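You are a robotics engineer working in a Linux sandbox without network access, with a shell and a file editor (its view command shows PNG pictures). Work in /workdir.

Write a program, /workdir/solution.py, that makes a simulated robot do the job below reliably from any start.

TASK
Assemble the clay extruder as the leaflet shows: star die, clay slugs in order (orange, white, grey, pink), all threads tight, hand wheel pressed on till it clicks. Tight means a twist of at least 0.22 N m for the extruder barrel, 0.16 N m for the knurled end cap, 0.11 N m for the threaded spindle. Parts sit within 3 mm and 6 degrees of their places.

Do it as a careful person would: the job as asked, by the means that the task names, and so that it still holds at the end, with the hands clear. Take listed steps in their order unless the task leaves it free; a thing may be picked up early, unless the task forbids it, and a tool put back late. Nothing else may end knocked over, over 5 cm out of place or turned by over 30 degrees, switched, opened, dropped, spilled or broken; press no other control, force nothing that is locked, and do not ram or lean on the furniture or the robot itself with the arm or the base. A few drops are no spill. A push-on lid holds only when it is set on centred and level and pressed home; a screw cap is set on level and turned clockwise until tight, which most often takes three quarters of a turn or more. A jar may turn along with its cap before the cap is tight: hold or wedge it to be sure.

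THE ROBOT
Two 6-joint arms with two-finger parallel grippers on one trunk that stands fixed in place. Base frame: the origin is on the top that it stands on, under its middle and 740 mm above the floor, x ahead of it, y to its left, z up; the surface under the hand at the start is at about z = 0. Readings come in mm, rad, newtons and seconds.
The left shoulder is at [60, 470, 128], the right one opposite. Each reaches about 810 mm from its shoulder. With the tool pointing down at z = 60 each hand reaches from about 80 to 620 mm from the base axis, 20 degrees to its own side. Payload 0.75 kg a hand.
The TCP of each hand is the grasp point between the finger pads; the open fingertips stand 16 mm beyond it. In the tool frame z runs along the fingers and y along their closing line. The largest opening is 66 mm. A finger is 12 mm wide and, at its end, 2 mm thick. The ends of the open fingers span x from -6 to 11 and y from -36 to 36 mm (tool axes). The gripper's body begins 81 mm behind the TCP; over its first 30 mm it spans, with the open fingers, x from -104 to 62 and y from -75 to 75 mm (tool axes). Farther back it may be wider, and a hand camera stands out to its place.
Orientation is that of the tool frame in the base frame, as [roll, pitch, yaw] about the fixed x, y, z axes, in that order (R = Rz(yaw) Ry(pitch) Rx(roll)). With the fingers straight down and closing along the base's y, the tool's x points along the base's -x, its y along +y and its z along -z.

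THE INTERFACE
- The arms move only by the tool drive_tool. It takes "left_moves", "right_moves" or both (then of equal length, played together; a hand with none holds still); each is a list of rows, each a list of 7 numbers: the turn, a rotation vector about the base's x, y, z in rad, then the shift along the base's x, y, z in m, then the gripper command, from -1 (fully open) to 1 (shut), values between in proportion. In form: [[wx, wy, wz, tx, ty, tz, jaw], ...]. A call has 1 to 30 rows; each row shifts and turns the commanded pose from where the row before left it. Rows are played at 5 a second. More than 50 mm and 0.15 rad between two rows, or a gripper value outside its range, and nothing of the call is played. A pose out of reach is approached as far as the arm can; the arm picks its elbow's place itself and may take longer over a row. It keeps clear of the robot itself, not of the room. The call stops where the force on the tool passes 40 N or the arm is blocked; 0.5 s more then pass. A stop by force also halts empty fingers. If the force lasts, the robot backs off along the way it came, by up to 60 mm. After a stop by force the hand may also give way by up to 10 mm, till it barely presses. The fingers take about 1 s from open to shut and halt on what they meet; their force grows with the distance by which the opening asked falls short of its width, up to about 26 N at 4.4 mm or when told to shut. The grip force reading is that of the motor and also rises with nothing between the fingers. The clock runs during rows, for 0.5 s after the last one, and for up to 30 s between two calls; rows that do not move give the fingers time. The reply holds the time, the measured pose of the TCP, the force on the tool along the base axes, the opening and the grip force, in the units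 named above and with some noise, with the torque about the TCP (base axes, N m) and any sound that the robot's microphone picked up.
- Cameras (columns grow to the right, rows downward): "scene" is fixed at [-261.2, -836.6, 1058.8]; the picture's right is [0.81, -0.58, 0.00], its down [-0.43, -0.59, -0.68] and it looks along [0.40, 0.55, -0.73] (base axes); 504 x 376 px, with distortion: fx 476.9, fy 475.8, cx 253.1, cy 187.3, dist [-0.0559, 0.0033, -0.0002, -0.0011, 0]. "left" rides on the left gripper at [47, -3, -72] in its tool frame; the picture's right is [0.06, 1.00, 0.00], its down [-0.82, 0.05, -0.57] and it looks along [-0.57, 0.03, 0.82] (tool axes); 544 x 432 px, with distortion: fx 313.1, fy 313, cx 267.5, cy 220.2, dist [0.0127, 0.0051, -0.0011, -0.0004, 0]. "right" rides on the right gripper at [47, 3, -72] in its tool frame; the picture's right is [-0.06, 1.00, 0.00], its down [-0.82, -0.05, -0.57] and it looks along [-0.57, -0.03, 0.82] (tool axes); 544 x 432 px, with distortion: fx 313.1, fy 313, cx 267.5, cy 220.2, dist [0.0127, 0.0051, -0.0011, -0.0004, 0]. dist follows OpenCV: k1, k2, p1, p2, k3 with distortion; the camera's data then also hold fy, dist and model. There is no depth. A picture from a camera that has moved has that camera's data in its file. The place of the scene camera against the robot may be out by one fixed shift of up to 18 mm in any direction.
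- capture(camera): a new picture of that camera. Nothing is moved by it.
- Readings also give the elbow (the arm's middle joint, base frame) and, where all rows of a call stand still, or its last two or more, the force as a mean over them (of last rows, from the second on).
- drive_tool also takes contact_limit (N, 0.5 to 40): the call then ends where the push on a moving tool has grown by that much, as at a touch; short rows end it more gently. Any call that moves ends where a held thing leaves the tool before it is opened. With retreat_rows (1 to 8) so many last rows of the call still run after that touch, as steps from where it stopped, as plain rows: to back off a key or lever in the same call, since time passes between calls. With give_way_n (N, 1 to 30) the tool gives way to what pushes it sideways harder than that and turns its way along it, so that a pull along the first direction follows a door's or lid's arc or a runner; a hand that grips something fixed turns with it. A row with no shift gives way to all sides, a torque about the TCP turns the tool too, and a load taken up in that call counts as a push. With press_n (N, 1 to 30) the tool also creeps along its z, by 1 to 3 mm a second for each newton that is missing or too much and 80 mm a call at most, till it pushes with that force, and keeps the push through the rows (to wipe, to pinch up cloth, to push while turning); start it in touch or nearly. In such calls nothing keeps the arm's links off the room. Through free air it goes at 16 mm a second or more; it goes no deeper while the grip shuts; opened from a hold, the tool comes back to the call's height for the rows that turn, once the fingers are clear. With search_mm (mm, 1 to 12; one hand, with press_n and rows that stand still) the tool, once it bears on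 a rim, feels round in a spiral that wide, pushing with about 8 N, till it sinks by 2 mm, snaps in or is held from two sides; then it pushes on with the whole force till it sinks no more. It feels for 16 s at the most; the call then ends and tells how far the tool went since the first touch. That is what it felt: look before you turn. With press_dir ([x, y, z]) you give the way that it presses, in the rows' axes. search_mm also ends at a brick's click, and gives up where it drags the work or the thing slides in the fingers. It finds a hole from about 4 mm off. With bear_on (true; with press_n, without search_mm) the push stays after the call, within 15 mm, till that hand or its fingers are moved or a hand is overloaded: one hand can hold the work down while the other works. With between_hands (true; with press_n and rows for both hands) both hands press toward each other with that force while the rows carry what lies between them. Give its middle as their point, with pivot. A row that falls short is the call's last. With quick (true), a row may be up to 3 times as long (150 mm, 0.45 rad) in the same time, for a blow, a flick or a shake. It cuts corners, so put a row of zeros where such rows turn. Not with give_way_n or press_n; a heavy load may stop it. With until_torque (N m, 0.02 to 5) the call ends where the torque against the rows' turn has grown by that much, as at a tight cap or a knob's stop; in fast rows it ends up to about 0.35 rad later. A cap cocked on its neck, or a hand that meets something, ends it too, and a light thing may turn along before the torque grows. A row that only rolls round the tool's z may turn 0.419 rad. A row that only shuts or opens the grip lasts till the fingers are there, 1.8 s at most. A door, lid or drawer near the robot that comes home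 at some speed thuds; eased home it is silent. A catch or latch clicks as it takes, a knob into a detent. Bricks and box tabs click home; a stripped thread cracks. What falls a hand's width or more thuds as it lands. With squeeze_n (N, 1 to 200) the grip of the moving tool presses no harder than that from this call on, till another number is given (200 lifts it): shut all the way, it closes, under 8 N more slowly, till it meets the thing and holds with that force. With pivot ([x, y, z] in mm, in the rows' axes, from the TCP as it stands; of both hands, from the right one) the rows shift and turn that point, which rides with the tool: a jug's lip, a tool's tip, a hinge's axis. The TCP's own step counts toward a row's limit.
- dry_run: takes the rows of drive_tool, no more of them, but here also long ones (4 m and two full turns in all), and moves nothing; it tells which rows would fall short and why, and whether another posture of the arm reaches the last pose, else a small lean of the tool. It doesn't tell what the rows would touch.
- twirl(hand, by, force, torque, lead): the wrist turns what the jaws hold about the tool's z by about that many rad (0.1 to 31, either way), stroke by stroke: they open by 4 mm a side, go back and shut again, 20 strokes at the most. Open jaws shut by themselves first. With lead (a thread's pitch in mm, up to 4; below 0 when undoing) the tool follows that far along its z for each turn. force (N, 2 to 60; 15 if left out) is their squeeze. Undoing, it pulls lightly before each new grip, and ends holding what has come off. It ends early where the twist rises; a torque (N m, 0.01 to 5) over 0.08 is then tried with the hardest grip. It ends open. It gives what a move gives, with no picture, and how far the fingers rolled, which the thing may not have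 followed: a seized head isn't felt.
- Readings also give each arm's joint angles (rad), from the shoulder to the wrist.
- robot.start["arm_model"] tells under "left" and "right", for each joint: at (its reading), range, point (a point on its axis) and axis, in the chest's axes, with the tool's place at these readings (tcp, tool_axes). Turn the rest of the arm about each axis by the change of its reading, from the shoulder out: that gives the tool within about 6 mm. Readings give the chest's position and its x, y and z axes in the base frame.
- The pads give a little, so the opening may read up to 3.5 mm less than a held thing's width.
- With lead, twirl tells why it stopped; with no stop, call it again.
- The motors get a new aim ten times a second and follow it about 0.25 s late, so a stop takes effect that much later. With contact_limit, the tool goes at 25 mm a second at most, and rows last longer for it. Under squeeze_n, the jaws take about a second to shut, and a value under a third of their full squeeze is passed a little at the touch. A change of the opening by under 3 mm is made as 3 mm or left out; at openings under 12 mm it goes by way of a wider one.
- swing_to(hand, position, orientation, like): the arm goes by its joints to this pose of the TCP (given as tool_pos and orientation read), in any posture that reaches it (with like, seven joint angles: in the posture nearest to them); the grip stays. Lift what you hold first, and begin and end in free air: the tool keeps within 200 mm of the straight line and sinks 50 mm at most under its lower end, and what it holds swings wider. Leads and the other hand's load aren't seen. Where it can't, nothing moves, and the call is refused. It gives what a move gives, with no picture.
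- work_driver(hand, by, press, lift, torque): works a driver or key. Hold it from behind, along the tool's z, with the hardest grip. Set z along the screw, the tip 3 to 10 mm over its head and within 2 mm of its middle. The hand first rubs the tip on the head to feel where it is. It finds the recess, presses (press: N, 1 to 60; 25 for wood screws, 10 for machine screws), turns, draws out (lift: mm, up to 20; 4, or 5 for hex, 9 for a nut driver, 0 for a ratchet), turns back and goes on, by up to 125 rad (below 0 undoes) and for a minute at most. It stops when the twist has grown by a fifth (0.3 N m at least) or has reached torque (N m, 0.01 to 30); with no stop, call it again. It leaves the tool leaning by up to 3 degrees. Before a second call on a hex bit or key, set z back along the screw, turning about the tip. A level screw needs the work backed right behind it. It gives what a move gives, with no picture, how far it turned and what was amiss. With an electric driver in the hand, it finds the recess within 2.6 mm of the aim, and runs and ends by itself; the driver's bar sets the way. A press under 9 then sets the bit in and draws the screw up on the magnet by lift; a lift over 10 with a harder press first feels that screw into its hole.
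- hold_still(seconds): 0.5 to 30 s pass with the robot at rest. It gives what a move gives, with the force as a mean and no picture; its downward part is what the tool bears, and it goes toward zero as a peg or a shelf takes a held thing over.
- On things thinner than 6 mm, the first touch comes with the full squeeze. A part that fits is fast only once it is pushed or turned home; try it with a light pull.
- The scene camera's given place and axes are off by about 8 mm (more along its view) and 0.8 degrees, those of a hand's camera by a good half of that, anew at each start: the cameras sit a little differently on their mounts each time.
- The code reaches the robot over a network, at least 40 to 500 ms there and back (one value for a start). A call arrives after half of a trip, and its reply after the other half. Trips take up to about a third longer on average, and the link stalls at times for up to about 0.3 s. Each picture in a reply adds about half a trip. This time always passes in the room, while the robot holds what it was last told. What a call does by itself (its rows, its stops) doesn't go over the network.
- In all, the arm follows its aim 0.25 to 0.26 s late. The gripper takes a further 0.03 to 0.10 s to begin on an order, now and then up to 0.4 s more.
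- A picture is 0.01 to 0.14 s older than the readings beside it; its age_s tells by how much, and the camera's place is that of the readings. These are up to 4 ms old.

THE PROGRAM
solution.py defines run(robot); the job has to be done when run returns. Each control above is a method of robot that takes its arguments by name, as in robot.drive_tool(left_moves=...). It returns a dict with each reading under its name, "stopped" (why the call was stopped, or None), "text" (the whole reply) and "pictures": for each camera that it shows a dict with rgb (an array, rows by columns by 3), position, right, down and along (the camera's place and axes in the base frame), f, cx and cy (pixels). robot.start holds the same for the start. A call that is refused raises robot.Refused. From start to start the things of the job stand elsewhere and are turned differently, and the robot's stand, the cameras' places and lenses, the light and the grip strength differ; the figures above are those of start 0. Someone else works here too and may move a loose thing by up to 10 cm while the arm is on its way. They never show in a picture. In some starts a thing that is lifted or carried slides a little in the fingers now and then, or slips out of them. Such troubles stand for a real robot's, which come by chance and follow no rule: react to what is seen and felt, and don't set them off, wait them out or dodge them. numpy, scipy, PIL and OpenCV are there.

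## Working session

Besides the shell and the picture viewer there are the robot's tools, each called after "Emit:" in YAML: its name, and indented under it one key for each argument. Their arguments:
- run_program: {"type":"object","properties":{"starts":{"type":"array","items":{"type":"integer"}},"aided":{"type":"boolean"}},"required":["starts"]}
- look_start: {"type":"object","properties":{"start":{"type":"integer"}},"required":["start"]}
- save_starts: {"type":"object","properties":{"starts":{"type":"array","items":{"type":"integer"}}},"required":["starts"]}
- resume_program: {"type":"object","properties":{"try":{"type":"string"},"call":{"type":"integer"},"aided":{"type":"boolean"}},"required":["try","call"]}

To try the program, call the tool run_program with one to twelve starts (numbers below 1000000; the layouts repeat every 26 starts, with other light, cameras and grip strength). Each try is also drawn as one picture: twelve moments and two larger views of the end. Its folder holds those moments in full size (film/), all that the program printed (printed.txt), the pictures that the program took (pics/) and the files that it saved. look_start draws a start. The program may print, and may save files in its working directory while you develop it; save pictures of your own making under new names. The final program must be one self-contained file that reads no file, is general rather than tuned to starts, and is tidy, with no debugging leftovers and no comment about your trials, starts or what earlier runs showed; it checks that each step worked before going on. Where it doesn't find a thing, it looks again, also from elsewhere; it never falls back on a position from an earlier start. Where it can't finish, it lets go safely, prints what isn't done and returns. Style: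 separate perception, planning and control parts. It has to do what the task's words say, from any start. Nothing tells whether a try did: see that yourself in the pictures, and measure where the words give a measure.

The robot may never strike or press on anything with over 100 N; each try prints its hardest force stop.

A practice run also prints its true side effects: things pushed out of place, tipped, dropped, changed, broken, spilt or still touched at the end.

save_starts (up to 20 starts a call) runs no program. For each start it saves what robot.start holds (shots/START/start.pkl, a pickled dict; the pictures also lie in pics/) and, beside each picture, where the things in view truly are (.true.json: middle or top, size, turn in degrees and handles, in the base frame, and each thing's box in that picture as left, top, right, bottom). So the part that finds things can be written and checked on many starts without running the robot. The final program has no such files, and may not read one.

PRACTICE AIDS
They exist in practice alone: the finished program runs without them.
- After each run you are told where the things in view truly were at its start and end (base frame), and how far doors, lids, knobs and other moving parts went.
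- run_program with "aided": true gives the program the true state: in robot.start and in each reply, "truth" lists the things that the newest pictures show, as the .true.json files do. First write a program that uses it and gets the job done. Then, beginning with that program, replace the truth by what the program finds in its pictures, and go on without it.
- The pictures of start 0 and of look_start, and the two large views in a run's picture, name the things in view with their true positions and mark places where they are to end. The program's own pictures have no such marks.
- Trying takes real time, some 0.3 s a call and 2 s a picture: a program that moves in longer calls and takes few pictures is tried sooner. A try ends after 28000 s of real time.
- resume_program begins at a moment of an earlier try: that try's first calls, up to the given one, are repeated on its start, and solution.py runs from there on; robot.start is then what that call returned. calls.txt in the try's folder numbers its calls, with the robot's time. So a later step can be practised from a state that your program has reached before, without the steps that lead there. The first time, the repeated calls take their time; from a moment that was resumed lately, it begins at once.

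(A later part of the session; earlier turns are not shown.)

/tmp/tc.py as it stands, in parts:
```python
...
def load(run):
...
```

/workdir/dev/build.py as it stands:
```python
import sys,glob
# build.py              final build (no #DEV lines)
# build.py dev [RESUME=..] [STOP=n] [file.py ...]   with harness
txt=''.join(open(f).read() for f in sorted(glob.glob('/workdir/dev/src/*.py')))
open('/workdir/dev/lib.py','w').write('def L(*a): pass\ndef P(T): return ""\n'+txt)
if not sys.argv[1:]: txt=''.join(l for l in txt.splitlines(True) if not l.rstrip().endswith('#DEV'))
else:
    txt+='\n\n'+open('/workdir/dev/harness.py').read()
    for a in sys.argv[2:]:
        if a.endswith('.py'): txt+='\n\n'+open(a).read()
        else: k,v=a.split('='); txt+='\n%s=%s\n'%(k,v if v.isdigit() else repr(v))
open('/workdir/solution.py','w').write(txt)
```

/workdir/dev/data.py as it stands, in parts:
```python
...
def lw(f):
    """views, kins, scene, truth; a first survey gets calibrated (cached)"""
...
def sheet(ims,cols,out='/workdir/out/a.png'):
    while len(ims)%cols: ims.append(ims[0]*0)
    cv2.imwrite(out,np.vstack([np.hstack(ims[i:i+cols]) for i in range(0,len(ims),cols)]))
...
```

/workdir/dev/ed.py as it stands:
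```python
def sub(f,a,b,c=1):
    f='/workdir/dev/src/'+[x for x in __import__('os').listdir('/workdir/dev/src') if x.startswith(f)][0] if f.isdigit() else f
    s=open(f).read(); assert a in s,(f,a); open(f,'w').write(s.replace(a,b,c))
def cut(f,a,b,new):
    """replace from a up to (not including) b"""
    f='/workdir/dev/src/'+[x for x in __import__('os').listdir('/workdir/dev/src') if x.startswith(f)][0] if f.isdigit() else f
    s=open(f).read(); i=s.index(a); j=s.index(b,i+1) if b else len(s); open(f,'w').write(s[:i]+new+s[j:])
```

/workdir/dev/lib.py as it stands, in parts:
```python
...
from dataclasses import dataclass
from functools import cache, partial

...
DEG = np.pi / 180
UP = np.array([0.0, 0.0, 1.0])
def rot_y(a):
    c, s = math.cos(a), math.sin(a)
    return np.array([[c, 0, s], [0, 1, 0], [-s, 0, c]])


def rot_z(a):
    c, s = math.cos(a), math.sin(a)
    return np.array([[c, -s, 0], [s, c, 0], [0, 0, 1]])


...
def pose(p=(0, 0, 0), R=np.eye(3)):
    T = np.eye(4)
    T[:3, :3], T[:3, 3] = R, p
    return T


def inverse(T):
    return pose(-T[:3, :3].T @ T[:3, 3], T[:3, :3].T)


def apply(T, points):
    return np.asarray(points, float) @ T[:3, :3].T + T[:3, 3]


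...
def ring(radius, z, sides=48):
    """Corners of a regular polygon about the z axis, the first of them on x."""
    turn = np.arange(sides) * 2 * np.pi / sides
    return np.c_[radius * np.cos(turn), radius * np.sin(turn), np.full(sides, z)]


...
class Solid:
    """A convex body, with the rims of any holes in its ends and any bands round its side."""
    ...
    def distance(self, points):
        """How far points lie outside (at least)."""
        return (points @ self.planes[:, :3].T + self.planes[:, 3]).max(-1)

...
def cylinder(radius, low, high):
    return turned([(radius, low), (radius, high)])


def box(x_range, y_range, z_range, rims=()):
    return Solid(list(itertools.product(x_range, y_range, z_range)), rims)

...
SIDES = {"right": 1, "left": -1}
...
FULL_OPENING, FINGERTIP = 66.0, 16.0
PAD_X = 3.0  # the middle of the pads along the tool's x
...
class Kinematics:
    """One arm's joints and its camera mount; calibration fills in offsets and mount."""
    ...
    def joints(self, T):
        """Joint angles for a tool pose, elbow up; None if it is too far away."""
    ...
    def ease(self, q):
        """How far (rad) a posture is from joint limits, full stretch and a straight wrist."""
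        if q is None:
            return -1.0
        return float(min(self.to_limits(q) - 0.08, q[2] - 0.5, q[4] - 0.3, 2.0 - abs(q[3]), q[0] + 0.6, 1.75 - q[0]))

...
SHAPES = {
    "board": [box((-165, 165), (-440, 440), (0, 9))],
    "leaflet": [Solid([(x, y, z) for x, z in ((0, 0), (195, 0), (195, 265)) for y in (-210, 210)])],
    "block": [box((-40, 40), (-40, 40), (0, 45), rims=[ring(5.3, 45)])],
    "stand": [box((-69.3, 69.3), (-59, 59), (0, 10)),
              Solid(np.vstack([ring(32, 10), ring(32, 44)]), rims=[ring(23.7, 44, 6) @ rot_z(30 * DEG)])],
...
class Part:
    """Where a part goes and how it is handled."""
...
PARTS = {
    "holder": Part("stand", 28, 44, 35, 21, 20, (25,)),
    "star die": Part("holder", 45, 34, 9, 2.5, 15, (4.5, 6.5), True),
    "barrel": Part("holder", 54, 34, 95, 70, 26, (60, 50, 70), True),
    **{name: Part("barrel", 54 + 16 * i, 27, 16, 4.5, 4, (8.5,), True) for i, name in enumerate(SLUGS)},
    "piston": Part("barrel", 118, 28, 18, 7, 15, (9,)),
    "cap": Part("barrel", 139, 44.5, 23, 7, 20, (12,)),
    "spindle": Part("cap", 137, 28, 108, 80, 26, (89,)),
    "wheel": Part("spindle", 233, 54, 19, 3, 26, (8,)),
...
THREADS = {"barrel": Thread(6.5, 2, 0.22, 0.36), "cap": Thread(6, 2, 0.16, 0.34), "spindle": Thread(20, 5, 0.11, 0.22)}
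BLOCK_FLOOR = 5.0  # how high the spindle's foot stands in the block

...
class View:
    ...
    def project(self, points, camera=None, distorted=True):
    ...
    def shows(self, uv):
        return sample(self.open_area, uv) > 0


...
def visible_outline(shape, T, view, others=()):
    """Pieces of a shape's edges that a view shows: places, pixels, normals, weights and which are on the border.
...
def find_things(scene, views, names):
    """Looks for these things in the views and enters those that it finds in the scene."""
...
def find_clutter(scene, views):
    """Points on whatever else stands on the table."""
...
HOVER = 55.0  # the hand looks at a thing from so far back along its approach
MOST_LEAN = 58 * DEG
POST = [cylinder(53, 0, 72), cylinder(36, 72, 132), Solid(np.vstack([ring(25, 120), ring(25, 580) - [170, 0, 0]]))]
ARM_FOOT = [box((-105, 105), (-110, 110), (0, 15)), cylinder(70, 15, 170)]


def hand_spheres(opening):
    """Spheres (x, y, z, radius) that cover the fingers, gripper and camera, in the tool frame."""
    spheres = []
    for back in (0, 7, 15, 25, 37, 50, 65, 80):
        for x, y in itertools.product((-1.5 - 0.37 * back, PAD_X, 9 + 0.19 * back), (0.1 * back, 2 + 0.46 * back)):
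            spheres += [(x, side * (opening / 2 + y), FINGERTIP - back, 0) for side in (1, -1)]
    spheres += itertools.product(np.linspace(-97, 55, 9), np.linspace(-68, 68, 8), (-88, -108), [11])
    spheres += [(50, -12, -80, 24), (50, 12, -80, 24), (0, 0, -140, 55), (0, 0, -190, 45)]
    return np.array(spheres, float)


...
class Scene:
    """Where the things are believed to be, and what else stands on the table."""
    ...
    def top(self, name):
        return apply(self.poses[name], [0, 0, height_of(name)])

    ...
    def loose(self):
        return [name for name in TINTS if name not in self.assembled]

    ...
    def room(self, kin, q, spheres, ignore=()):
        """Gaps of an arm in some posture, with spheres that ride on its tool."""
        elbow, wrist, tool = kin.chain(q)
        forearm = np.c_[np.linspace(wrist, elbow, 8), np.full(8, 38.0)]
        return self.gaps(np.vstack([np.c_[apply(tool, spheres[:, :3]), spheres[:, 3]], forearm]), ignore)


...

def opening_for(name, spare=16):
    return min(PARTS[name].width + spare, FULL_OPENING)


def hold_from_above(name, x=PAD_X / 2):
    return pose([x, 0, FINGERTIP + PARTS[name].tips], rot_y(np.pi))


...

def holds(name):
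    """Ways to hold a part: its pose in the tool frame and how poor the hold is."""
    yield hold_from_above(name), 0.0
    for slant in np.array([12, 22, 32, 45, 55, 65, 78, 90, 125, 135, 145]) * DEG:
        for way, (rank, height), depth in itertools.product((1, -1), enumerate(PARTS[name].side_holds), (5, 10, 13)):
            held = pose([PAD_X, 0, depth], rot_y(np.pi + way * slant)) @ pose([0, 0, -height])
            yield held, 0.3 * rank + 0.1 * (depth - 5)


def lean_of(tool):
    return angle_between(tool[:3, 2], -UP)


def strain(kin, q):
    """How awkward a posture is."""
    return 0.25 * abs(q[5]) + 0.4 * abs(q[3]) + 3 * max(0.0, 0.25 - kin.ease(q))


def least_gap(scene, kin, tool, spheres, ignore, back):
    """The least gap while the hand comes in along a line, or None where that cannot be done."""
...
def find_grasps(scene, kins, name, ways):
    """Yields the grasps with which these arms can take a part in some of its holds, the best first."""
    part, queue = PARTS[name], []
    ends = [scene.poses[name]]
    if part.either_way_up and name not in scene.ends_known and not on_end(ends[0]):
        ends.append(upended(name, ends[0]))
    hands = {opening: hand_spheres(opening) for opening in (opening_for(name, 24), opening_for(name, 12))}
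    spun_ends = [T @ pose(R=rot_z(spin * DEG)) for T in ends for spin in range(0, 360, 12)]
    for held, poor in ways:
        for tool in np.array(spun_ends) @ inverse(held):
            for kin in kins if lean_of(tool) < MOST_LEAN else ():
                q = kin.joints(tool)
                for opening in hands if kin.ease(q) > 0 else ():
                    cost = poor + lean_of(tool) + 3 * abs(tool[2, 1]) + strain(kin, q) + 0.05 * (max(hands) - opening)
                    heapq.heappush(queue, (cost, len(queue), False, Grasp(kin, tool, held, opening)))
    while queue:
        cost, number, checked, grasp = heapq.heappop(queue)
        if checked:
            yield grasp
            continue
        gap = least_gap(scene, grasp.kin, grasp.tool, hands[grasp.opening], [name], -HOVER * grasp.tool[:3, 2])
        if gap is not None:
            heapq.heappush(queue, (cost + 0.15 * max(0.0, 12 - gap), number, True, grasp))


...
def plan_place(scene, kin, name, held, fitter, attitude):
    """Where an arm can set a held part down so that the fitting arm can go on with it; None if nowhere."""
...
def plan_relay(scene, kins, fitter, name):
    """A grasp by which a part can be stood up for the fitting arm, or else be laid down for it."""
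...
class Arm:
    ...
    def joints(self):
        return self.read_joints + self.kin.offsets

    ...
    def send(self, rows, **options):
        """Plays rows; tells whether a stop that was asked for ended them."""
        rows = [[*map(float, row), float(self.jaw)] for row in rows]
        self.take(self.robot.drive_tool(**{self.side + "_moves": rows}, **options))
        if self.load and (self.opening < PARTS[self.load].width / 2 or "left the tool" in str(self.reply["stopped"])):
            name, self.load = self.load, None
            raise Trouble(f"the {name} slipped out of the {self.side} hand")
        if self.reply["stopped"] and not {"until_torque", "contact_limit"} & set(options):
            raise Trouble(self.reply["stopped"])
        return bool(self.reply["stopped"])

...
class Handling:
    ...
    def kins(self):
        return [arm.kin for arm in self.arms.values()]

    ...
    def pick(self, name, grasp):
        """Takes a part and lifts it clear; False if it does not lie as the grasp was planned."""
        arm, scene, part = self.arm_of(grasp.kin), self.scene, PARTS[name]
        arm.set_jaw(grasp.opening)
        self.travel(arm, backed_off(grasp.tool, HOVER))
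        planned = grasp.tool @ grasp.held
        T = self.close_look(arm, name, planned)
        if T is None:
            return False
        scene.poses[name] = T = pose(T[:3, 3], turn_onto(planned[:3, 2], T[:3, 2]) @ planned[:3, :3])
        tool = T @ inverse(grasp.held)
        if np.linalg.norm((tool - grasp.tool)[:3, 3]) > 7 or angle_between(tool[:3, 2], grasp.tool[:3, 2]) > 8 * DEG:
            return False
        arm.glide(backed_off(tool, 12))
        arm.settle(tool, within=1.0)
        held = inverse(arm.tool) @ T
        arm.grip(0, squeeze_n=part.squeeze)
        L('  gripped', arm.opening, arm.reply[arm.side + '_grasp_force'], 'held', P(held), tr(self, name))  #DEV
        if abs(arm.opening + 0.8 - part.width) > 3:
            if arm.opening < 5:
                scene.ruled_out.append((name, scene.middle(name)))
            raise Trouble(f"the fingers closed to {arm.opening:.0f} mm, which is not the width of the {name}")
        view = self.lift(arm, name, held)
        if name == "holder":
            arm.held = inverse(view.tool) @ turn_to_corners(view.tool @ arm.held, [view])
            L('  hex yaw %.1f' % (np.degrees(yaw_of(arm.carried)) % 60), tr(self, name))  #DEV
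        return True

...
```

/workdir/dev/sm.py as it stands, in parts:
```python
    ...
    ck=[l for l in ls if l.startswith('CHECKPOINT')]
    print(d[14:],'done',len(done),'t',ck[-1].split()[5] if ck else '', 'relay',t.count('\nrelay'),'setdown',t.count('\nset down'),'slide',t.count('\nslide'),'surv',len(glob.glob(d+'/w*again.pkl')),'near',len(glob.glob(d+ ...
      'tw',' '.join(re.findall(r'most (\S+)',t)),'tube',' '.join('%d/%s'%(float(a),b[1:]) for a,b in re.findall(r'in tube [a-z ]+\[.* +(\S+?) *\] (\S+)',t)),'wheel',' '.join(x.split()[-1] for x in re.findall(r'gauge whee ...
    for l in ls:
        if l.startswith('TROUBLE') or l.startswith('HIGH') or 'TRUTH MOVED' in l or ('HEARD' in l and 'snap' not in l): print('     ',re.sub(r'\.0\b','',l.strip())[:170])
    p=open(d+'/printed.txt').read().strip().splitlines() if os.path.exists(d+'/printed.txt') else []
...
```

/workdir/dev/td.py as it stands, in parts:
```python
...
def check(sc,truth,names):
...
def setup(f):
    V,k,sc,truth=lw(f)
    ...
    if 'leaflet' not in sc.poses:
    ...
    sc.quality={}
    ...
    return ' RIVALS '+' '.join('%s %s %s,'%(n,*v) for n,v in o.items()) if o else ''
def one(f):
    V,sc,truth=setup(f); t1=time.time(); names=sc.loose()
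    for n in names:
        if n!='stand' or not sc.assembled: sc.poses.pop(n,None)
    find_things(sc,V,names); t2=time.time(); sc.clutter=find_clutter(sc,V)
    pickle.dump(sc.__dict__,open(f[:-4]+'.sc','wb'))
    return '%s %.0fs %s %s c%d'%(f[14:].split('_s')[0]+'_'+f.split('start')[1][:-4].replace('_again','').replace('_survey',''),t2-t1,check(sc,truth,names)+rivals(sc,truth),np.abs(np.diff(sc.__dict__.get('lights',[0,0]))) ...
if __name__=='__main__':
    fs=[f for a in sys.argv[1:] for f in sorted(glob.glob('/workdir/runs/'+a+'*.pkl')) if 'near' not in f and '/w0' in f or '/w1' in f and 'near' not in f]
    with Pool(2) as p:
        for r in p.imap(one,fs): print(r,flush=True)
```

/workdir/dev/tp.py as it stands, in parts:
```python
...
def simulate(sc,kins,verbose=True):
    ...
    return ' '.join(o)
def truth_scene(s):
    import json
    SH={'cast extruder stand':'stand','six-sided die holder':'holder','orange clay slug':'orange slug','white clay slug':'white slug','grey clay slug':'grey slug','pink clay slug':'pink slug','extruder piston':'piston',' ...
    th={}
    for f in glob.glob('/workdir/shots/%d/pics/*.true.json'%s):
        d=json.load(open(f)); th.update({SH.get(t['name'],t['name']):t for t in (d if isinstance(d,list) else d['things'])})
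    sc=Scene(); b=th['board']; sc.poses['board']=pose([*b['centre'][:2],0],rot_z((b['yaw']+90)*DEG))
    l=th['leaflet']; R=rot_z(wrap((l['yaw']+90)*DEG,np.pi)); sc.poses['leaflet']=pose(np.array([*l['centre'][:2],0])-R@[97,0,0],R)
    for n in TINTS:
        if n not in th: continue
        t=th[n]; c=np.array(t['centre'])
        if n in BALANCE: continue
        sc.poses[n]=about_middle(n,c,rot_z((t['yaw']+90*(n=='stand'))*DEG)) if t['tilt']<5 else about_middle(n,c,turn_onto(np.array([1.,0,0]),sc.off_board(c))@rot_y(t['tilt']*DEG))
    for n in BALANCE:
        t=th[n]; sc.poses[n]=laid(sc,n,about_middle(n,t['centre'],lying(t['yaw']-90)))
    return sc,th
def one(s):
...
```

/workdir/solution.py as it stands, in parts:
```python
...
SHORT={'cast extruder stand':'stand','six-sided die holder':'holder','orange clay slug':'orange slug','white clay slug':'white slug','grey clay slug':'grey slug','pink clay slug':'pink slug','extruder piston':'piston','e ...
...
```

```bash
cd /workdir/dev; ls /workdir/runs/*/w001_survey.pkl | sed 's/.*runs.//; s/.w001.*//' | tr '\n' ' '; python3 - <<'E'
s=open('tp.py').read()
s=s[:s.index("def truth_scene")]+'''def one(f):
    import td
    if not os.path.exists(f[:-4]+'.sc2'):
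        V,sc,truth=td.setup(f); sc.ends_known=set(); find_things(sc,V,sc.loose()); sc.clutter=find_clutter(sc,V); sc.fits=[]
        pickle.dump((sc.__dict__,td.check(sc,truth,sc.loose())),open(f[:-4]+'.sc2','wb'))
    d,chk=pickle.load(open(f[:-4]+'.sc2','rb')); sc=Scene(); sc.__dict__.update(d)
    start=pickle.load(open(f,'rb'))[0]; kins={k:Kinematics(k,start) for k in SIDES}
    t0=time.time(); out=simulate(sc,kins)
    return '%s %s %s'%(f[14:-16],chk,out)
if __name__=='__main__':
    from multiprocessing import Pool
    fs={}
    for f in sorted(glob.glob('/workdir/runs/*/w001_survey.pkl')): fs[int(f.split('start')[1].split('/')[0])%26]=f
    with Pool(2) as p:
        for r in p.imap(one,[fs[k] for k in ([int(a) for a in sys.argv[1:]] or sorted(fs))]): print(r,flush=True)
'''
open('tp.py','w').write(s)
E
time python3 tp.py
```

```text
036_start0 036_start9 037_start1 037_start10 037_start11 037_start13 037_start15 037_start19 037_start22 037_start24 037_start4 037_start6 037_start8 039_start1 039_start10 039_start11 039_start12 039_start2 039_start3 039_start4 039_start5 039_start6 039_start7 039_start8 039_start9 036_start0 !!orange slug q0.48 [-1. -0. -5.] t0/27 | holder:L0s star:L0s barrel:L55s ( barrel:R135l barrel:R55s ) grey:L12s pink:R12s spindle:R55s wheel:L0s
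039_start1  barrel:L55s cap:R0s grey:R0s PUSH R 119 R430 | holder:L0s ( barrel:R145l barrel:R55s ) spindle:R55s wheel:L0s
039_start2  star:R0s PUSH R 174 R430 | holder:L0s barrel:L55s ( barrel:R135l barrel:R55s ) spindle:R55s wheel:L0s
039_start3  pink:R0s orange:R0s PUSH R 163 R398 | holder:L0s star:L0s barrel:L55s ( barrel:R135l barrel:R55s ) cap:L12s TROUBLE no hand can take the spindle where it lies
039_start4  PUSH R 34 R416 | holder:L22s star:L0s barrel:L55s ( barrel:R145l barrel:R55s ) spindle:R55s wheel:L0s
039_start5  cap:R0s PUSH R 94 R426 | holder:L0s star:L0s barrel:L55s ( barrel:R145l barrel:R55s ) pink:R12s spindle:R90l spindle:R55s wheel:L0s
039_start6  PUSH R 144 R427 | holder:L0s star:L0s barrel:R55s ( barrel:R145l barrel:R55s ) pink:R12s spindle:R55s wheel:L0s
039_start7  white:R0s PUSH R 160 R400 | holder:L0s star:L0s barrel:L55s ( barrel:R145l barrel:R55s ) orange:R55s pink:L12s spindle:R55s wheel:L0s
039_start8 !!orange slug q0.61 [ 1. -0. -2.] t23/38 barrel:L55s PUSH R 124 R403 | ( barrel:L135l barrel:R55s ) orange:R22s TROUBLE no hand can take the spindle where it lies
039_start9  pink:R0s PUSH R 125 R422 | holder:L0s star:L0s barrel:L55s ( barrel:L145l barrel:R55s ) spindle:R55s wheel:L0s
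039_start10  barrel:L78l PUSH R 142 R410 | holder:L0s star:L0s barrel:L55s ( barrel:R145l barrel:R55s ) orange:L0s grey:R0s pink:L0s cap:R12s spindle:R55s wheel:L0s
039_start11  holder:L0s white:R0s PUSH R 216 R400 | barrel:L55s ( barrel:R145l barrel:R55s ) grey:L32s TROUBLE no hand can take the spindle where it lies
039_start12 holder MISSING grey:R0s PUSH R 141 R430 | barrel:L55s ( barrel:R145l barrel:R55s ) cap:L0s spindle:R55s wheel:L0s
037_start13  barrel:L55s PUSH R 107 R404 | holder:L0s ( barrel:R145l barrel:R55s ) TROUBLE no hand can take the orange slug where it lies
037_start15  orange:R0s pink:R0s PUSH R 203 R410 | holder:L0s star:L0s barrel:R55s ( barrel:R145l barrel:R55s ) spindle:R55s wheel:L0s
037_start19  piston:R0s PUSH R 123 R434 | holder:L0s barrel:L55s ( barrel:R145l barrel:R55s ) pink:L12s cap:L0s spindle:R55s wheel:L0s
037_start22  white:R0s PUSH R 82 R402 | holder:L0s barrel:L55s ( barrel:R145l barrel:R55s ) pink:L12s spindle:R55s wheel:L0s
037_start24  PUSH R 129 R425 | holder:L0s barrel:L55s ( barrel:R145l barrel:R55s ) cap:L12s spindle:R55s wheel:L0s
real	2m50.525s
user	5m21.871s
sys	0m6.023s
```

```bash
cd /workdir/dev; cat > u1.py <<'E'
from tp import *
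from collections import Counter
def why(run,name):
    f='/workdir/runs/%s/w001_survey.pkl'%run
    d,chk=pickle.load(open(f[:-4]+'.sc2','rb')); sc=Scene(); sc.__dict__.update(d)
    start=pickle.load(open(f,'rb'))[0]; kins={k:Kinematics(k,start) for k in SIDES}
    try: g=plan_relay(sc,list(kins.values()),kins['right'],name); print('at first ok')
    except Trouble: print('not at first')
    simulate(sc,kins)
    print(run,{n:T[:3,3].round().tolist() for n,T in sc.poses.items() if n not in sc.assembled}, sc.poses[name][:3,2],sc.top(name))
    for held,poor in holds(name):
      if poor>0.1: continue
      c=Counter(); best=''
      for k in kins.values():
        for spin in range(0,360,6):
            tool=sc.poses[name]@pose(R=rot_z(spin*DEG))@inverse(held)
            if lean_of(tool)>MOST_LEAN: continue
            q=k.joints(tool)
            if k.ease(q)<=0: c['reach']+=1; continue
            r=sc.room(k,q,hand_spheres(40),[name])
            if r[1]<1.5: c['table']+=1
            elif r[0]<3: c[min(sc.poses,key=lambda n:sc.room(k,q,hand_spheres(40),[m for m in sc.poses if m!=n])[0])]+=1
            elif least_gap(sc,k,tool,hand_spheres(40),[name],-HOVER*tool[:3,2]) is None: c['way in']+=1
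            else: c['ok']+=1; best=plan_place(sc,k,name,held,kins['right'],'lying') is not None, plan_place(sc,k,name,held,kins['right'],'standing') is not None
      c.pop('reach',0); c.pop('table',0)
      if c: print('  ',held[:3,3].round(),dict(c),best)
for a in sys.argv[1:]: why(*a.split(':'))
E
python3 u1.py 039_start3:spindle 039_start8:spindle 039_start11:spindle "037_start13:orange slug"
```

```text
not at first
039_start3 {'board': [367.0, -1.0, 0.0], 'leaflet': [547.0, -2.0, 0.0], 'stand': [310.0, -160.0, 10.0], 'block': [439.0, -272.0, 8.0], 'wheel': [446.0, 217.0, 9.0], 'square die': [288.0, 321.0, 9.0], 'spindle': [372.0, -361.0, 15.0]} [0.04 0.99 0.11] [ 375.7  -253.57   26.38]
   [-44.   0.  80.] {'stand': 2, 'barrel': 1} 
   [66.  0. 68.] {'barrel': 1, 'holder': 1, 'stand': 1} 
   [-60.   0.  68.] {'barrel': 1} 
   [76.  0. 56.] {'barrel': 1} 
   [-70.   0.  56.] {'barrel': 1} 
   [84.  0. 43.] {'barrel': 1} 
   [-78.   0.  43.] {'block': 1} 
   [90.  0. 24.] {'barrel': 3} 
   [-84.   0.  24.] {'block': 3} 
   [92.  0.  5.] {'block': 3} 
   [-86.   0.   5.] {'block': 3} 
   [ 76.   0. -46.] {'block': 1} 
   [-70.   0. -46.] {'block': 1} 
   [ 66.   0. -58.] {'block': 3} 
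not at first
039_start8 {'board': [313.0, 2.0, 0.0], 'leaflet': [491.0, -1.0, 0.0], 'stand': [220.0, -100.0, 9.0], 'block': [384.0, -269.0, 8.0], 'wheel': [366.0, 327.0, 9.0], 'square die': [234.0, 324.0, 9.0], 'spindle': [285.0, -237.0, 14.0]} [ 0.45 -0.89  0.11] [ 333.57 -332.6    26.18]
   [-44.   0.  80.] {'block': 1} 
   [66.  0. 68.] {'block': 1} 
   [-60.   0.  68.] {'block': 1} 
   [76.  0. 56.] {'block': 1} 
   [-70.   0.  56.] {'block': 1} 
   [84.  0. 43.] {'block': 1} 
   [-78.   0.  43.] {'block': 1} 
   [90.  0. 24.] {'block': 1} 
   [-84.   0.  24.] {'block': 1} 
   [92.  0.  5.] {'block': 1} 
   [-86.   0.   5.] {'block': 1} 
   [ 76.   0. -46.] {'block': 1} 
   [-70.   0. -46.] {'block': 1} 
   [ 66.   0. -58.] {'block': 1} 
not at first
039_start11 {'board': [370.0, 2.0, 0.0], 'leaflet': [548.0, -3.0, 0.0], 'stand': [300.0, -150.0, 9.0], 'block': [439.0, -269.0, 8.0], 'wheel': [407.0, 335.0, 9.0], 'square die': [293.0, 323.0, 9.0], 'spindle': [493.0, -381.0, 14.0]} [-0.82  0.56  0.11] [ 404.3  -320.56   25.95]
   [-44.   0.  80.] {'block': 1} 
   [66.  0. 68.] {'block': 1} 
   [-60.   0.  68.] {'block': 1} 
   [76.  0. 56.] {'block': 1} 
   [-70.   0.  56.] {'block': 1} 
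   [84.  0. 43.] {'block': 1} 
   [-78.   0.  43.] {'block': 1} 
   [90.  0. 24.] {'block': 1} 
   [-84.   0.  24.] {'block': 1} 
   [92.  0.  5.] {'block': 1} 
   [-86.   0.   5.] {'block': 1} 
   [ 76.   0. -46.] {'block': 1} 
   [-70.   0. -46.] {'block': 1} 
   [ 66.   0. -58.] {'block': 1} 
not at first
037_start13 {'board': [371.0, -49.0, 0.0], 'leaflet': [549.0, -49.0, 0.0], 'stand': [280.0, -130.0, 9.0], 'block': [441.0, -318.0, 9.0], 'cap': [433.0, -174.0, 9.0], 'orange slug': [113.0, -352.0, 0.0], 'pink slug': [499.0, -114.0, 9.0], 'wheel': [525.0, 225.0, 9.0], 'piston': [356.0, -321.0, 9.0], 'square die': [290.0, 277.0, 9.0], 'spindle': [493.0, -337.0, 14.0], 'white slug': [262.0, -231.0, 10.0], 'grey slug': [186.0, -337.0, -0.0]} [0. 0. 1.] [ 112.74 -351.79   16.28]
   [ 2.  0. 20.] {'board': 57} 
```

```bash
cd /workdir/dev; python3 - <<'E'
from data import *
V,k,sc,truth=lw('037_start13/w001_survey')
print(truth['orange slug'])
c=np.array(truth['orange slug']['centre']); ims=[]
for v in V:
    uv=v.project(c)
    if v.shows(uv) and len(ims)<2:
        pts=np.vstack([visible_outline(ARM_FOOT,pose([60,-470,0]),v)[1]])
        im=v.rgb[...,::-1].copy()
        for p in pts[::2]: cv2.circle(im,tuple(np.round(p).astype(int)),1,(0,0,255),-1)
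        ims.append(im)
s=cv2.imread(glob.glob('/workdir/shots/13/pics/*scene.png')[0]); ims.append(cv2.resize(s[130:376,60:370],(544,432),interpolation=cv2.INTER_CUBIC))
sheet(ims,len(ims))
import json
for s in range(26):
    th={}
    for f in glob.glob('/workdir/shots/%d/pics/*.true.json'%s):
        d=json.load(open(f)); th.update({t['name']:t for t in (d if isinstance(d,list) else d['things'])})
    o=[(n[:12],t['centre'][:2],int(np.hypot(t['centre'][0]-60,abs(t['centre'][1])-470))) for n,t in th.items() if np.hypot(t['centre'][0]-60,abs(t['centre'][1])-470)<200]
    if o: print(s,o)
E
```

```text
{'name': 'orange clay slug', 'centre': [112.0, -353.0, 8.0], 'size': [27.0, 27.0, 16.0], 'yaw': -92.0, 'tilt': 0, 'foot_top_z': [0.0, 16.0], 'call': 34}Traceback (most recent call last):
  File "<stdin>", line 7, in <module>
  File "/workdir/dev/lib.py", line 407, in shows
    return sample(self.open_area, uv) > 0
           ~~~~~~^^^^^^^^^^^^^^^^^^^^
  File "/workdir/dev/lib.py", line 350, in sample
    return values.reshape(-1, *image.shape[2:])[:len(flat)].reshape(*np.shape(uv)[:-1], *image.shape[2:])
           ~~~~~~~~~~~~~~~~~~~~~~~~~~~~~~~~~~~~~~~~~~~~~~~~~~~~~~~~^^^^^^^^^^^^^^^^^^^^^^^^^^^^^^^^^^^^^^
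TypeError: reshape() takes exactly 1 argument (0 given)
```

View /workdir/out/a.png

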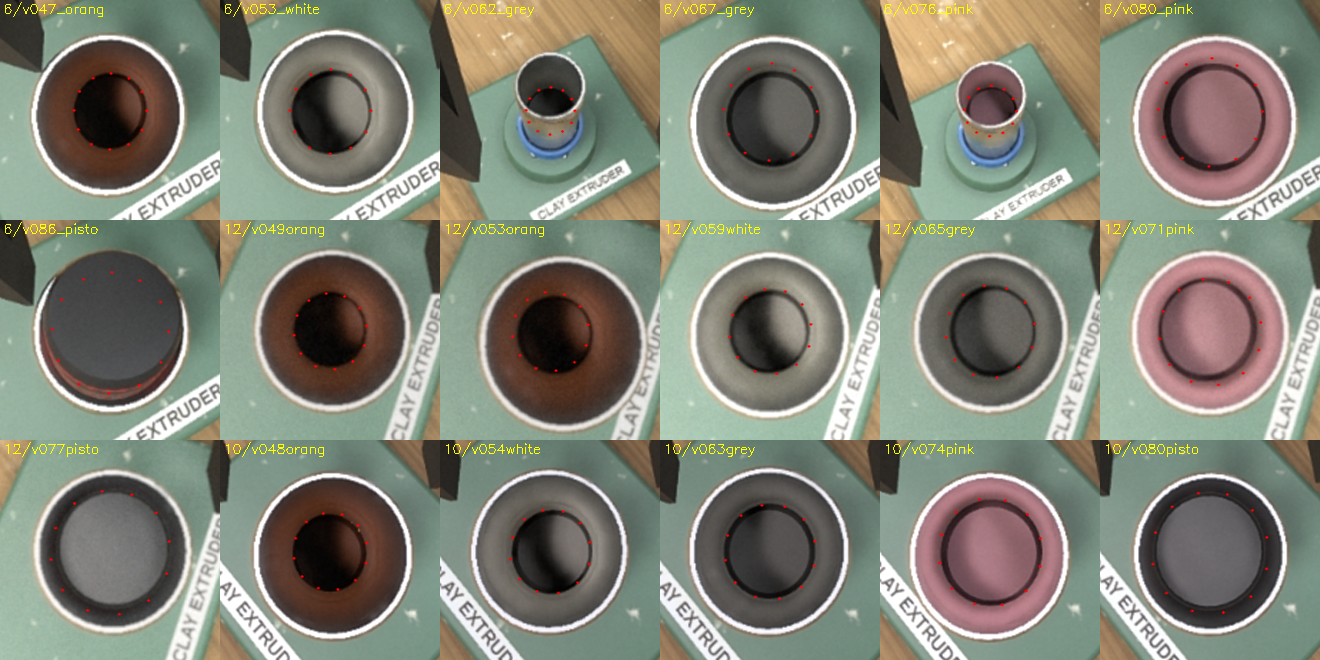

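```bash
cd /workdir/dev; python3 - <<'E'
from data import *
V,k,sc,truth=lw('037_start13/w001_survey')
c=np.array(truth['orange slug']['centre']); ims=[]
for v in V:
    uv=v.project(c[None])
    if v.shows(uv)[0] and len(ims)<1:
        pts=np.vstack([visible_outline(ARM_FOOT,pose([60,-470,0]),v)[1]])
        im=v.rgb[...,::-1].copy()
        for p in pts[::2]: cv2.circle(im,tuple(np.round(p).astype(int)),1,(0,0,255),-1)
        ims.append(im)
s=cv2.imread(glob.glob('/workdir/shots/13/pics/*scene.png')[0]); ims.append(cv2.resize(s[130:376,100:410],(544,432),interpolation=cv2.INTER_CUBIC))
sheet(ims,len(ims))
import json
for s in range(26):
    th={}
    for f in glob.glob('/workdir/shots/%d/pics/*.true.json'%s):
        d=json.load(open(f)); th.update({t['name']:t for t in (d if isinstance(d,list) else d['things'])})
    o=[(n[:12],t['centre'][:2],int(np.hypot(t['centre'][0]-60,abs(t['centre'][1])-470))) for n,t in th.items() if np.hypot(t['centre'][0]-60,abs(t['centre'][1])-470)<200]
    if o: print(s,o)
print(k['right'].limits)
E
```

```text
0 [('white clay s', [195.0, -402.0], 151)]
4 [('grey clay sl', [240.0, -412.0], 189)]
8 [('white clay s', [178.0, -347.0], 170)]
9 [('grey clay sl', [197.0, -365.0], 172)]
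10 [('white clay s', [246.0, -398.0], 199)]
13 [('orange clay ', [112.0, -353.0], 128), ('grey clay sl', [185.0, -338.0], 181)]
21 [('white clay s', [233.0, -396.0], 188)]
23 [('white clay s', [210.0, -401.0], 165)]
[[-3.05  3.05]
 [-1.82  1.22]
 [ 0.03  3.11]
 [-3.05  3.05]
 [-1.83  2.2 ]
 [-3.05  3.05]]
```

View /workdir/out/a.png

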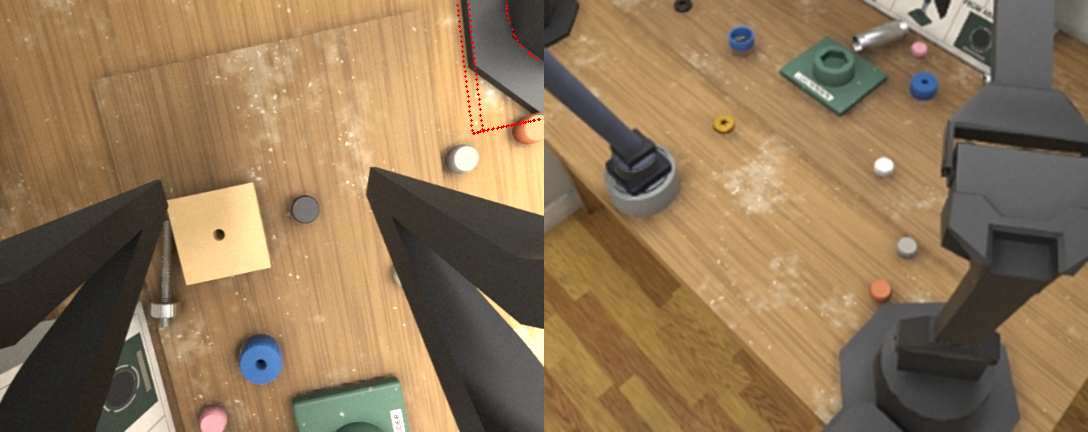

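```bash
cd /workdir/dev; cat > e5.py <<'E'
from ed import *
sub('60','ARM_FOOT = [box((-105, 105), (-110, 110), (0, 15)), cylinder(70, 15, 170)]',
 'ARM_FOOT = [Solid(np.vstack([ring(110, 0, 8), ring(110, 15, 8)]) @ rot_z(np.pi / 8)), cylinder(70, 15, 75), cylinder(60, 75, 170)]')
sub('30','"spindle": Part("cap", 137, 28, 108, 80, 26, (89,)),','"spindle": Part("cap", 137, 28, 108, 80, 26, (89, 62, 50, 36)),')
sub('30','BLOCK_FLOOR = 5.0','SHAFT = 9.6  # the width of the spindle below its collar\nBLOCK_FLOOR = 5.0')
cut('60','def holds(name):','def lean_of(','''def width_in_pads(name, held):
    return SHAFT if name == "spindle" and apply(inverse(held), 8 * UP)[2] < 72 else PARTS[name].width


@cache
def holds(name):
    """Ways to hold a part: its pose in the tool frame and how poor the hold is."""
    ways = [(hold_from_above(name), 0.0)]
    for slant in np.array([12, 22, 32, 45, 55, 65, 78, 90, 125, 135, 145]) * DEG:
        for way, (rank, height), depth in itertools.product((1, -1), enumerate(PARTS[name].side_holds), (5, 10, 13)):
            held = pose([PAD_X, 0, depth], rot_y(np.pi + way * slant)) @ pose([0, 0, -height])
            hand = apply(inverse(held), hand_spheres(width_in_pads(name, held))[:, :3])
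            if name != "spindle" or height > 72 or SHAPES[name][1].distance(hand).min() > 5:
                ways.append((held, 0.3 * rank + 0.1 * (depth - 5)))
    return ways


''')
sub('60','''    hands = {opening: hand_spheres(opening) for opening in (opening_for(name, 24), opening_for(name, 12))}
''','')
sub('60','''                for opening in hands if kin.ease(q) > 0 else ():
                    cost = poor + lean_of(tool) + 3 * abs(tool[2, 1]) + strain(kin, q) + 0.05 * (max(hands) - opening)
''','''                for spare in (24, 12) if kin.ease(q) > 0 else ():
                    opening = min(width_in_pads(name, held) + spare, FULL_OPENING)
                    cost = poor + lean_of(tool) + 3 * abs(tool[2, 1]) + strain(kin, q) + 0.05 * (24 - spare)
''')
sub('60','hands[grasp.opening]','hand_spheres(grasp.opening)')
sub('60','''def opening_for(name, spare=16):
    return min(PARTS[name].width + spare, FULL_OPENING)''','''def opening_for(name):
    return min(PARTS[name].width + 16, FULL_OPENING)''')
sub('60','def hand_spheres(opening):','@lru_cache\ndef hand_spheres(opening):')
sub('10','from functools import cache, partial','from functools import cache, lru_cache, partial')
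sub('70','(self.opening < PARTS[self.load].width / 2 or','(self.opening < width_in_pads(self.load, self.held) / 2 or')
sub('80','abs(arm.opening + 0.8 - part.width) > 3:','abs(arm.opening + 0.8 - width_in_pads(name, held)) > 3:')
E
python3 e5.py; python3 build.py dev; time python3 tp.py | cut -c1-220; python3 -c "
from data import *
print([(h[:3,3].round().tolist()) for h,p in holds('spindle') if width_in_pads('spindle',h)<20 and abs(p/0.3-round(p/0.3))<.01])"
```

```text
036_start0 !!orange slug q0.48 [-1. -0. -5.] t0/27 | holder:L0s star:L0s barrel:L55s ( barrel:R135l barrel:R55s ) grey:L12s pink:R12s spindle:R55s wheel:L0s
039_start1  barrel:L55s cap:R0s grey:R0s PUSH R 119 R430 | holder:L0s ( barrel:R145l barrel:R55s ) spindle:R55s wheel:L0s
039_start2  star:R0s PUSH R 174 R430 | holder:L0s barrel:L55s ( barrel:R135l barrel:R55s ) spindle:R55s wheel:L0s
039_start3  pink:R0s orange:R0s PUSH R 163 R398 | holder:L0s star:L0s barrel:L55s ( barrel:R135l barrel:R55s ) cap:L12s spindle:R90l spindle:R55s wheel:L0s
039_start4  PUSH R 34 R416 | holder:L22s star:L0s barrel:L55s ( barrel:R145l barrel:R55s ) spindle:R55s wheel:L0s
039_start5  cap:R0s PUSH R 94 R426 | holder:L0s star:L0s barrel:L55s ( barrel:R145l barrel:R55s ) pink:R12s spindle:R90l spindle:R55s wheel:L0s
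039_start6  PUSH R 144 R427 | holder:L0s star:L0s barrel:R55s ( barrel:R145l barrel:R55s ) pink:R12s spindle:R55s wheel:L0s
039_start7  white:R0s PUSH R 160 R400 | holder:L0s star:L0s barrel:L55s ( barrel:R145l barrel:R55s ) orange:R55s pink:L12s spindle:R55s wheel:L0s
039_start8 !!orange slug q0.61 [ 1. -0. -2.] t23/38 barrel:L55s PUSH R 124 R403 | ( barrel:L135l barrel:R55s ) orange:R22s spindle:R90l spindle:R55s wheel:L0s
039_start9  pink:R0s PUSH R 125 R422 | holder:L0s star:L0s barrel:L55s ( barrel:L145l barrel:R55s ) spindle:R55s wheel:L0s
039_start10  barrel:L78l PUSH R 142 R410 | holder:L0s star:L0s barrel:L55s ( barrel:R145l barrel:R55s ) orange:L0s grey:R0s pink:L0s cap:R12s spindle:R55s wheel:L0s
039_start11  holder:L0s white:R0s PUSH R 216 R400 | barrel:L55s ( barrel:R145l barrel:R55s ) grey:L32s spindle:R55s wheel:L0s
039_start12 holder MISSING grey:R0s PUSH R 141 R430 | barrel:L55s ( barrel:R145l barrel:R55s ) cap:L0s spindle:R55s wheel:L0s
037_start13  barrel:L55s PUSH R 107 R404 | holder:L0s ( barrel:R145l barrel:R55s ) orange:R22s spindle:R55s wheel:L0s
037_start15  orange:R0s pink:R0s PUSH R 203 R410 | holder:L0s star:L0s barrel:R55s ( barrel:R145l barrel:R55s ) spindle:R55s wheel:L0s
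037_start19  piston:R0s PUSH R 123 R434 | holder:L0s barrel:L55s ( barrel:R145l barrel:R55s ) pink:L12s cap:L0s spindle:R55s wheel:L0s
037_start22  white:R0s PUSH R 82 R402 | holder:L0s barrel:L55s ( barrel:R145l barrel:R55s ) pink:L12s spindle:R55s wheel:L0s
037_start24  PUSH R 129 R425 | holder:L0s barrel:L55s ( barrel:R145l barrel:R55s ) cap:L12s spindle:R55s wheel:L0s
[[-22.0, 0.0, 30.0], [32.0, 0.0, 26.0], [-38.0, 0.0, 34.0], [-26.0, 0.0, 26.0], [48.0, 0.0, 26.0], [36.0, 0.0, 20.0], [-42.0, 0.0, 26.0], [-30.0, 0.0, 20.0], [52.0, 0.0, 15.0], [38.0, 0.0, 12.0], [-58.0, 0.0, 18.0], [-46.0, 0.0, 15.0], [-32.0, 0.0, 12.0], [65.0, 0.0, 5.0], [53.0, 0.0, 5.0], [39.0, 0.0, 5.0], [-59.0, 0.0, 5.0], [-47.0, 0.0, 5.0], [-33.0, 0.0, 5.0], [54.0, 0.0, -31.0], [44.0, 0.0, -24.0], [32.0, 0.0, -16.0], [-48.0, 0.0, -31.0], [-38.0, 0.0, -24.0], [-26.0, 0.0, -16.0], [47.0, 0.0, -39.0], [38.0, 0.0, -30.0], [28.0, 0.0, -20.0], [-41.0, 0.0, -39.0], [-32.0, 0.0, -30.0], [-22.0, 0.0, -20.0], [39.0, 0.0, -46.0], [32.0, 0.0, -36.0], [24.0, 0.0, -24.0], [-33.0, 0.0, -46.0], [-26.0, 0.0, -36.0], [-18.0, 0.0, -24.0]]
real	0m30.756s
user	0m58.988s
sys	0m0.205s
```

```bash
cd /workdir/dev; python3 -m pyflakes ../solution.py 2>&1 | head; python3 - <<'E'
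import ast,builtins,sys
sys.path.insert(0,'/workdir'); import solution as s
t=ast.parse(open('/workdir/solution.py').read())
import symtable
def walk(tb):
    for sym in tb.get_symbols():
        if sym.is_global() and sym.is_referenced() and not hasattr(s,sym.get_name()) and not hasattr(builtins,sym.get_name()): print('undefined',sym.get_name(),tb.get_name())
    for c in tb.get_children(): walk(c)
walk(symtable.symtable(open('/workdir/solution.py').read(),'s','exec'))
E
cat > chk.py <<'E'
import builtins,sys,symtable
sys.path.insert(0,'/workdir'); import solution as s
def walk(tb):
    for sym in tb.get_symbols():
        if sym.is_global() and sym.is_referenced() and not hasattr(s,sym.get_name()) and not hasattr(builtins,sym.get_name()): print('undefined',sym.get_name(),tb.get_name())
    for c in tb.get_children(): walk(c)
walk(symtable.symtable(open('/workdir/solution.py').read(),'s','exec'))
E
python3 - <<'E'
from ed import *
sub('/workdir/dev/sm.py',"if l.startswith('TROUBLE') or l.startswith('HIGH') or 'TRUTH MOVED' in l or ('HEARD' in l and 'snap' not in l):","if l.startswith(('TROUBLE','NUDGE','SLID','  SHORT')) or ('TRUTH MOVED' in l and 'MOVED leaflet' in l) or ('HEARD' in l and 'snap' not in l):")
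sub('/workdir/dev/sm.py',"'slide',t.count('\\nslide'),","'push',t.count('\\n  eased'),'flip',t.count('\\nTURN OVER'),")
E
```

```text
python3.13: No module named pyflakes
undefined x top
undefined z top
undefined y top
undefined i top
undefined name top
undefined self top
undefined name top
```

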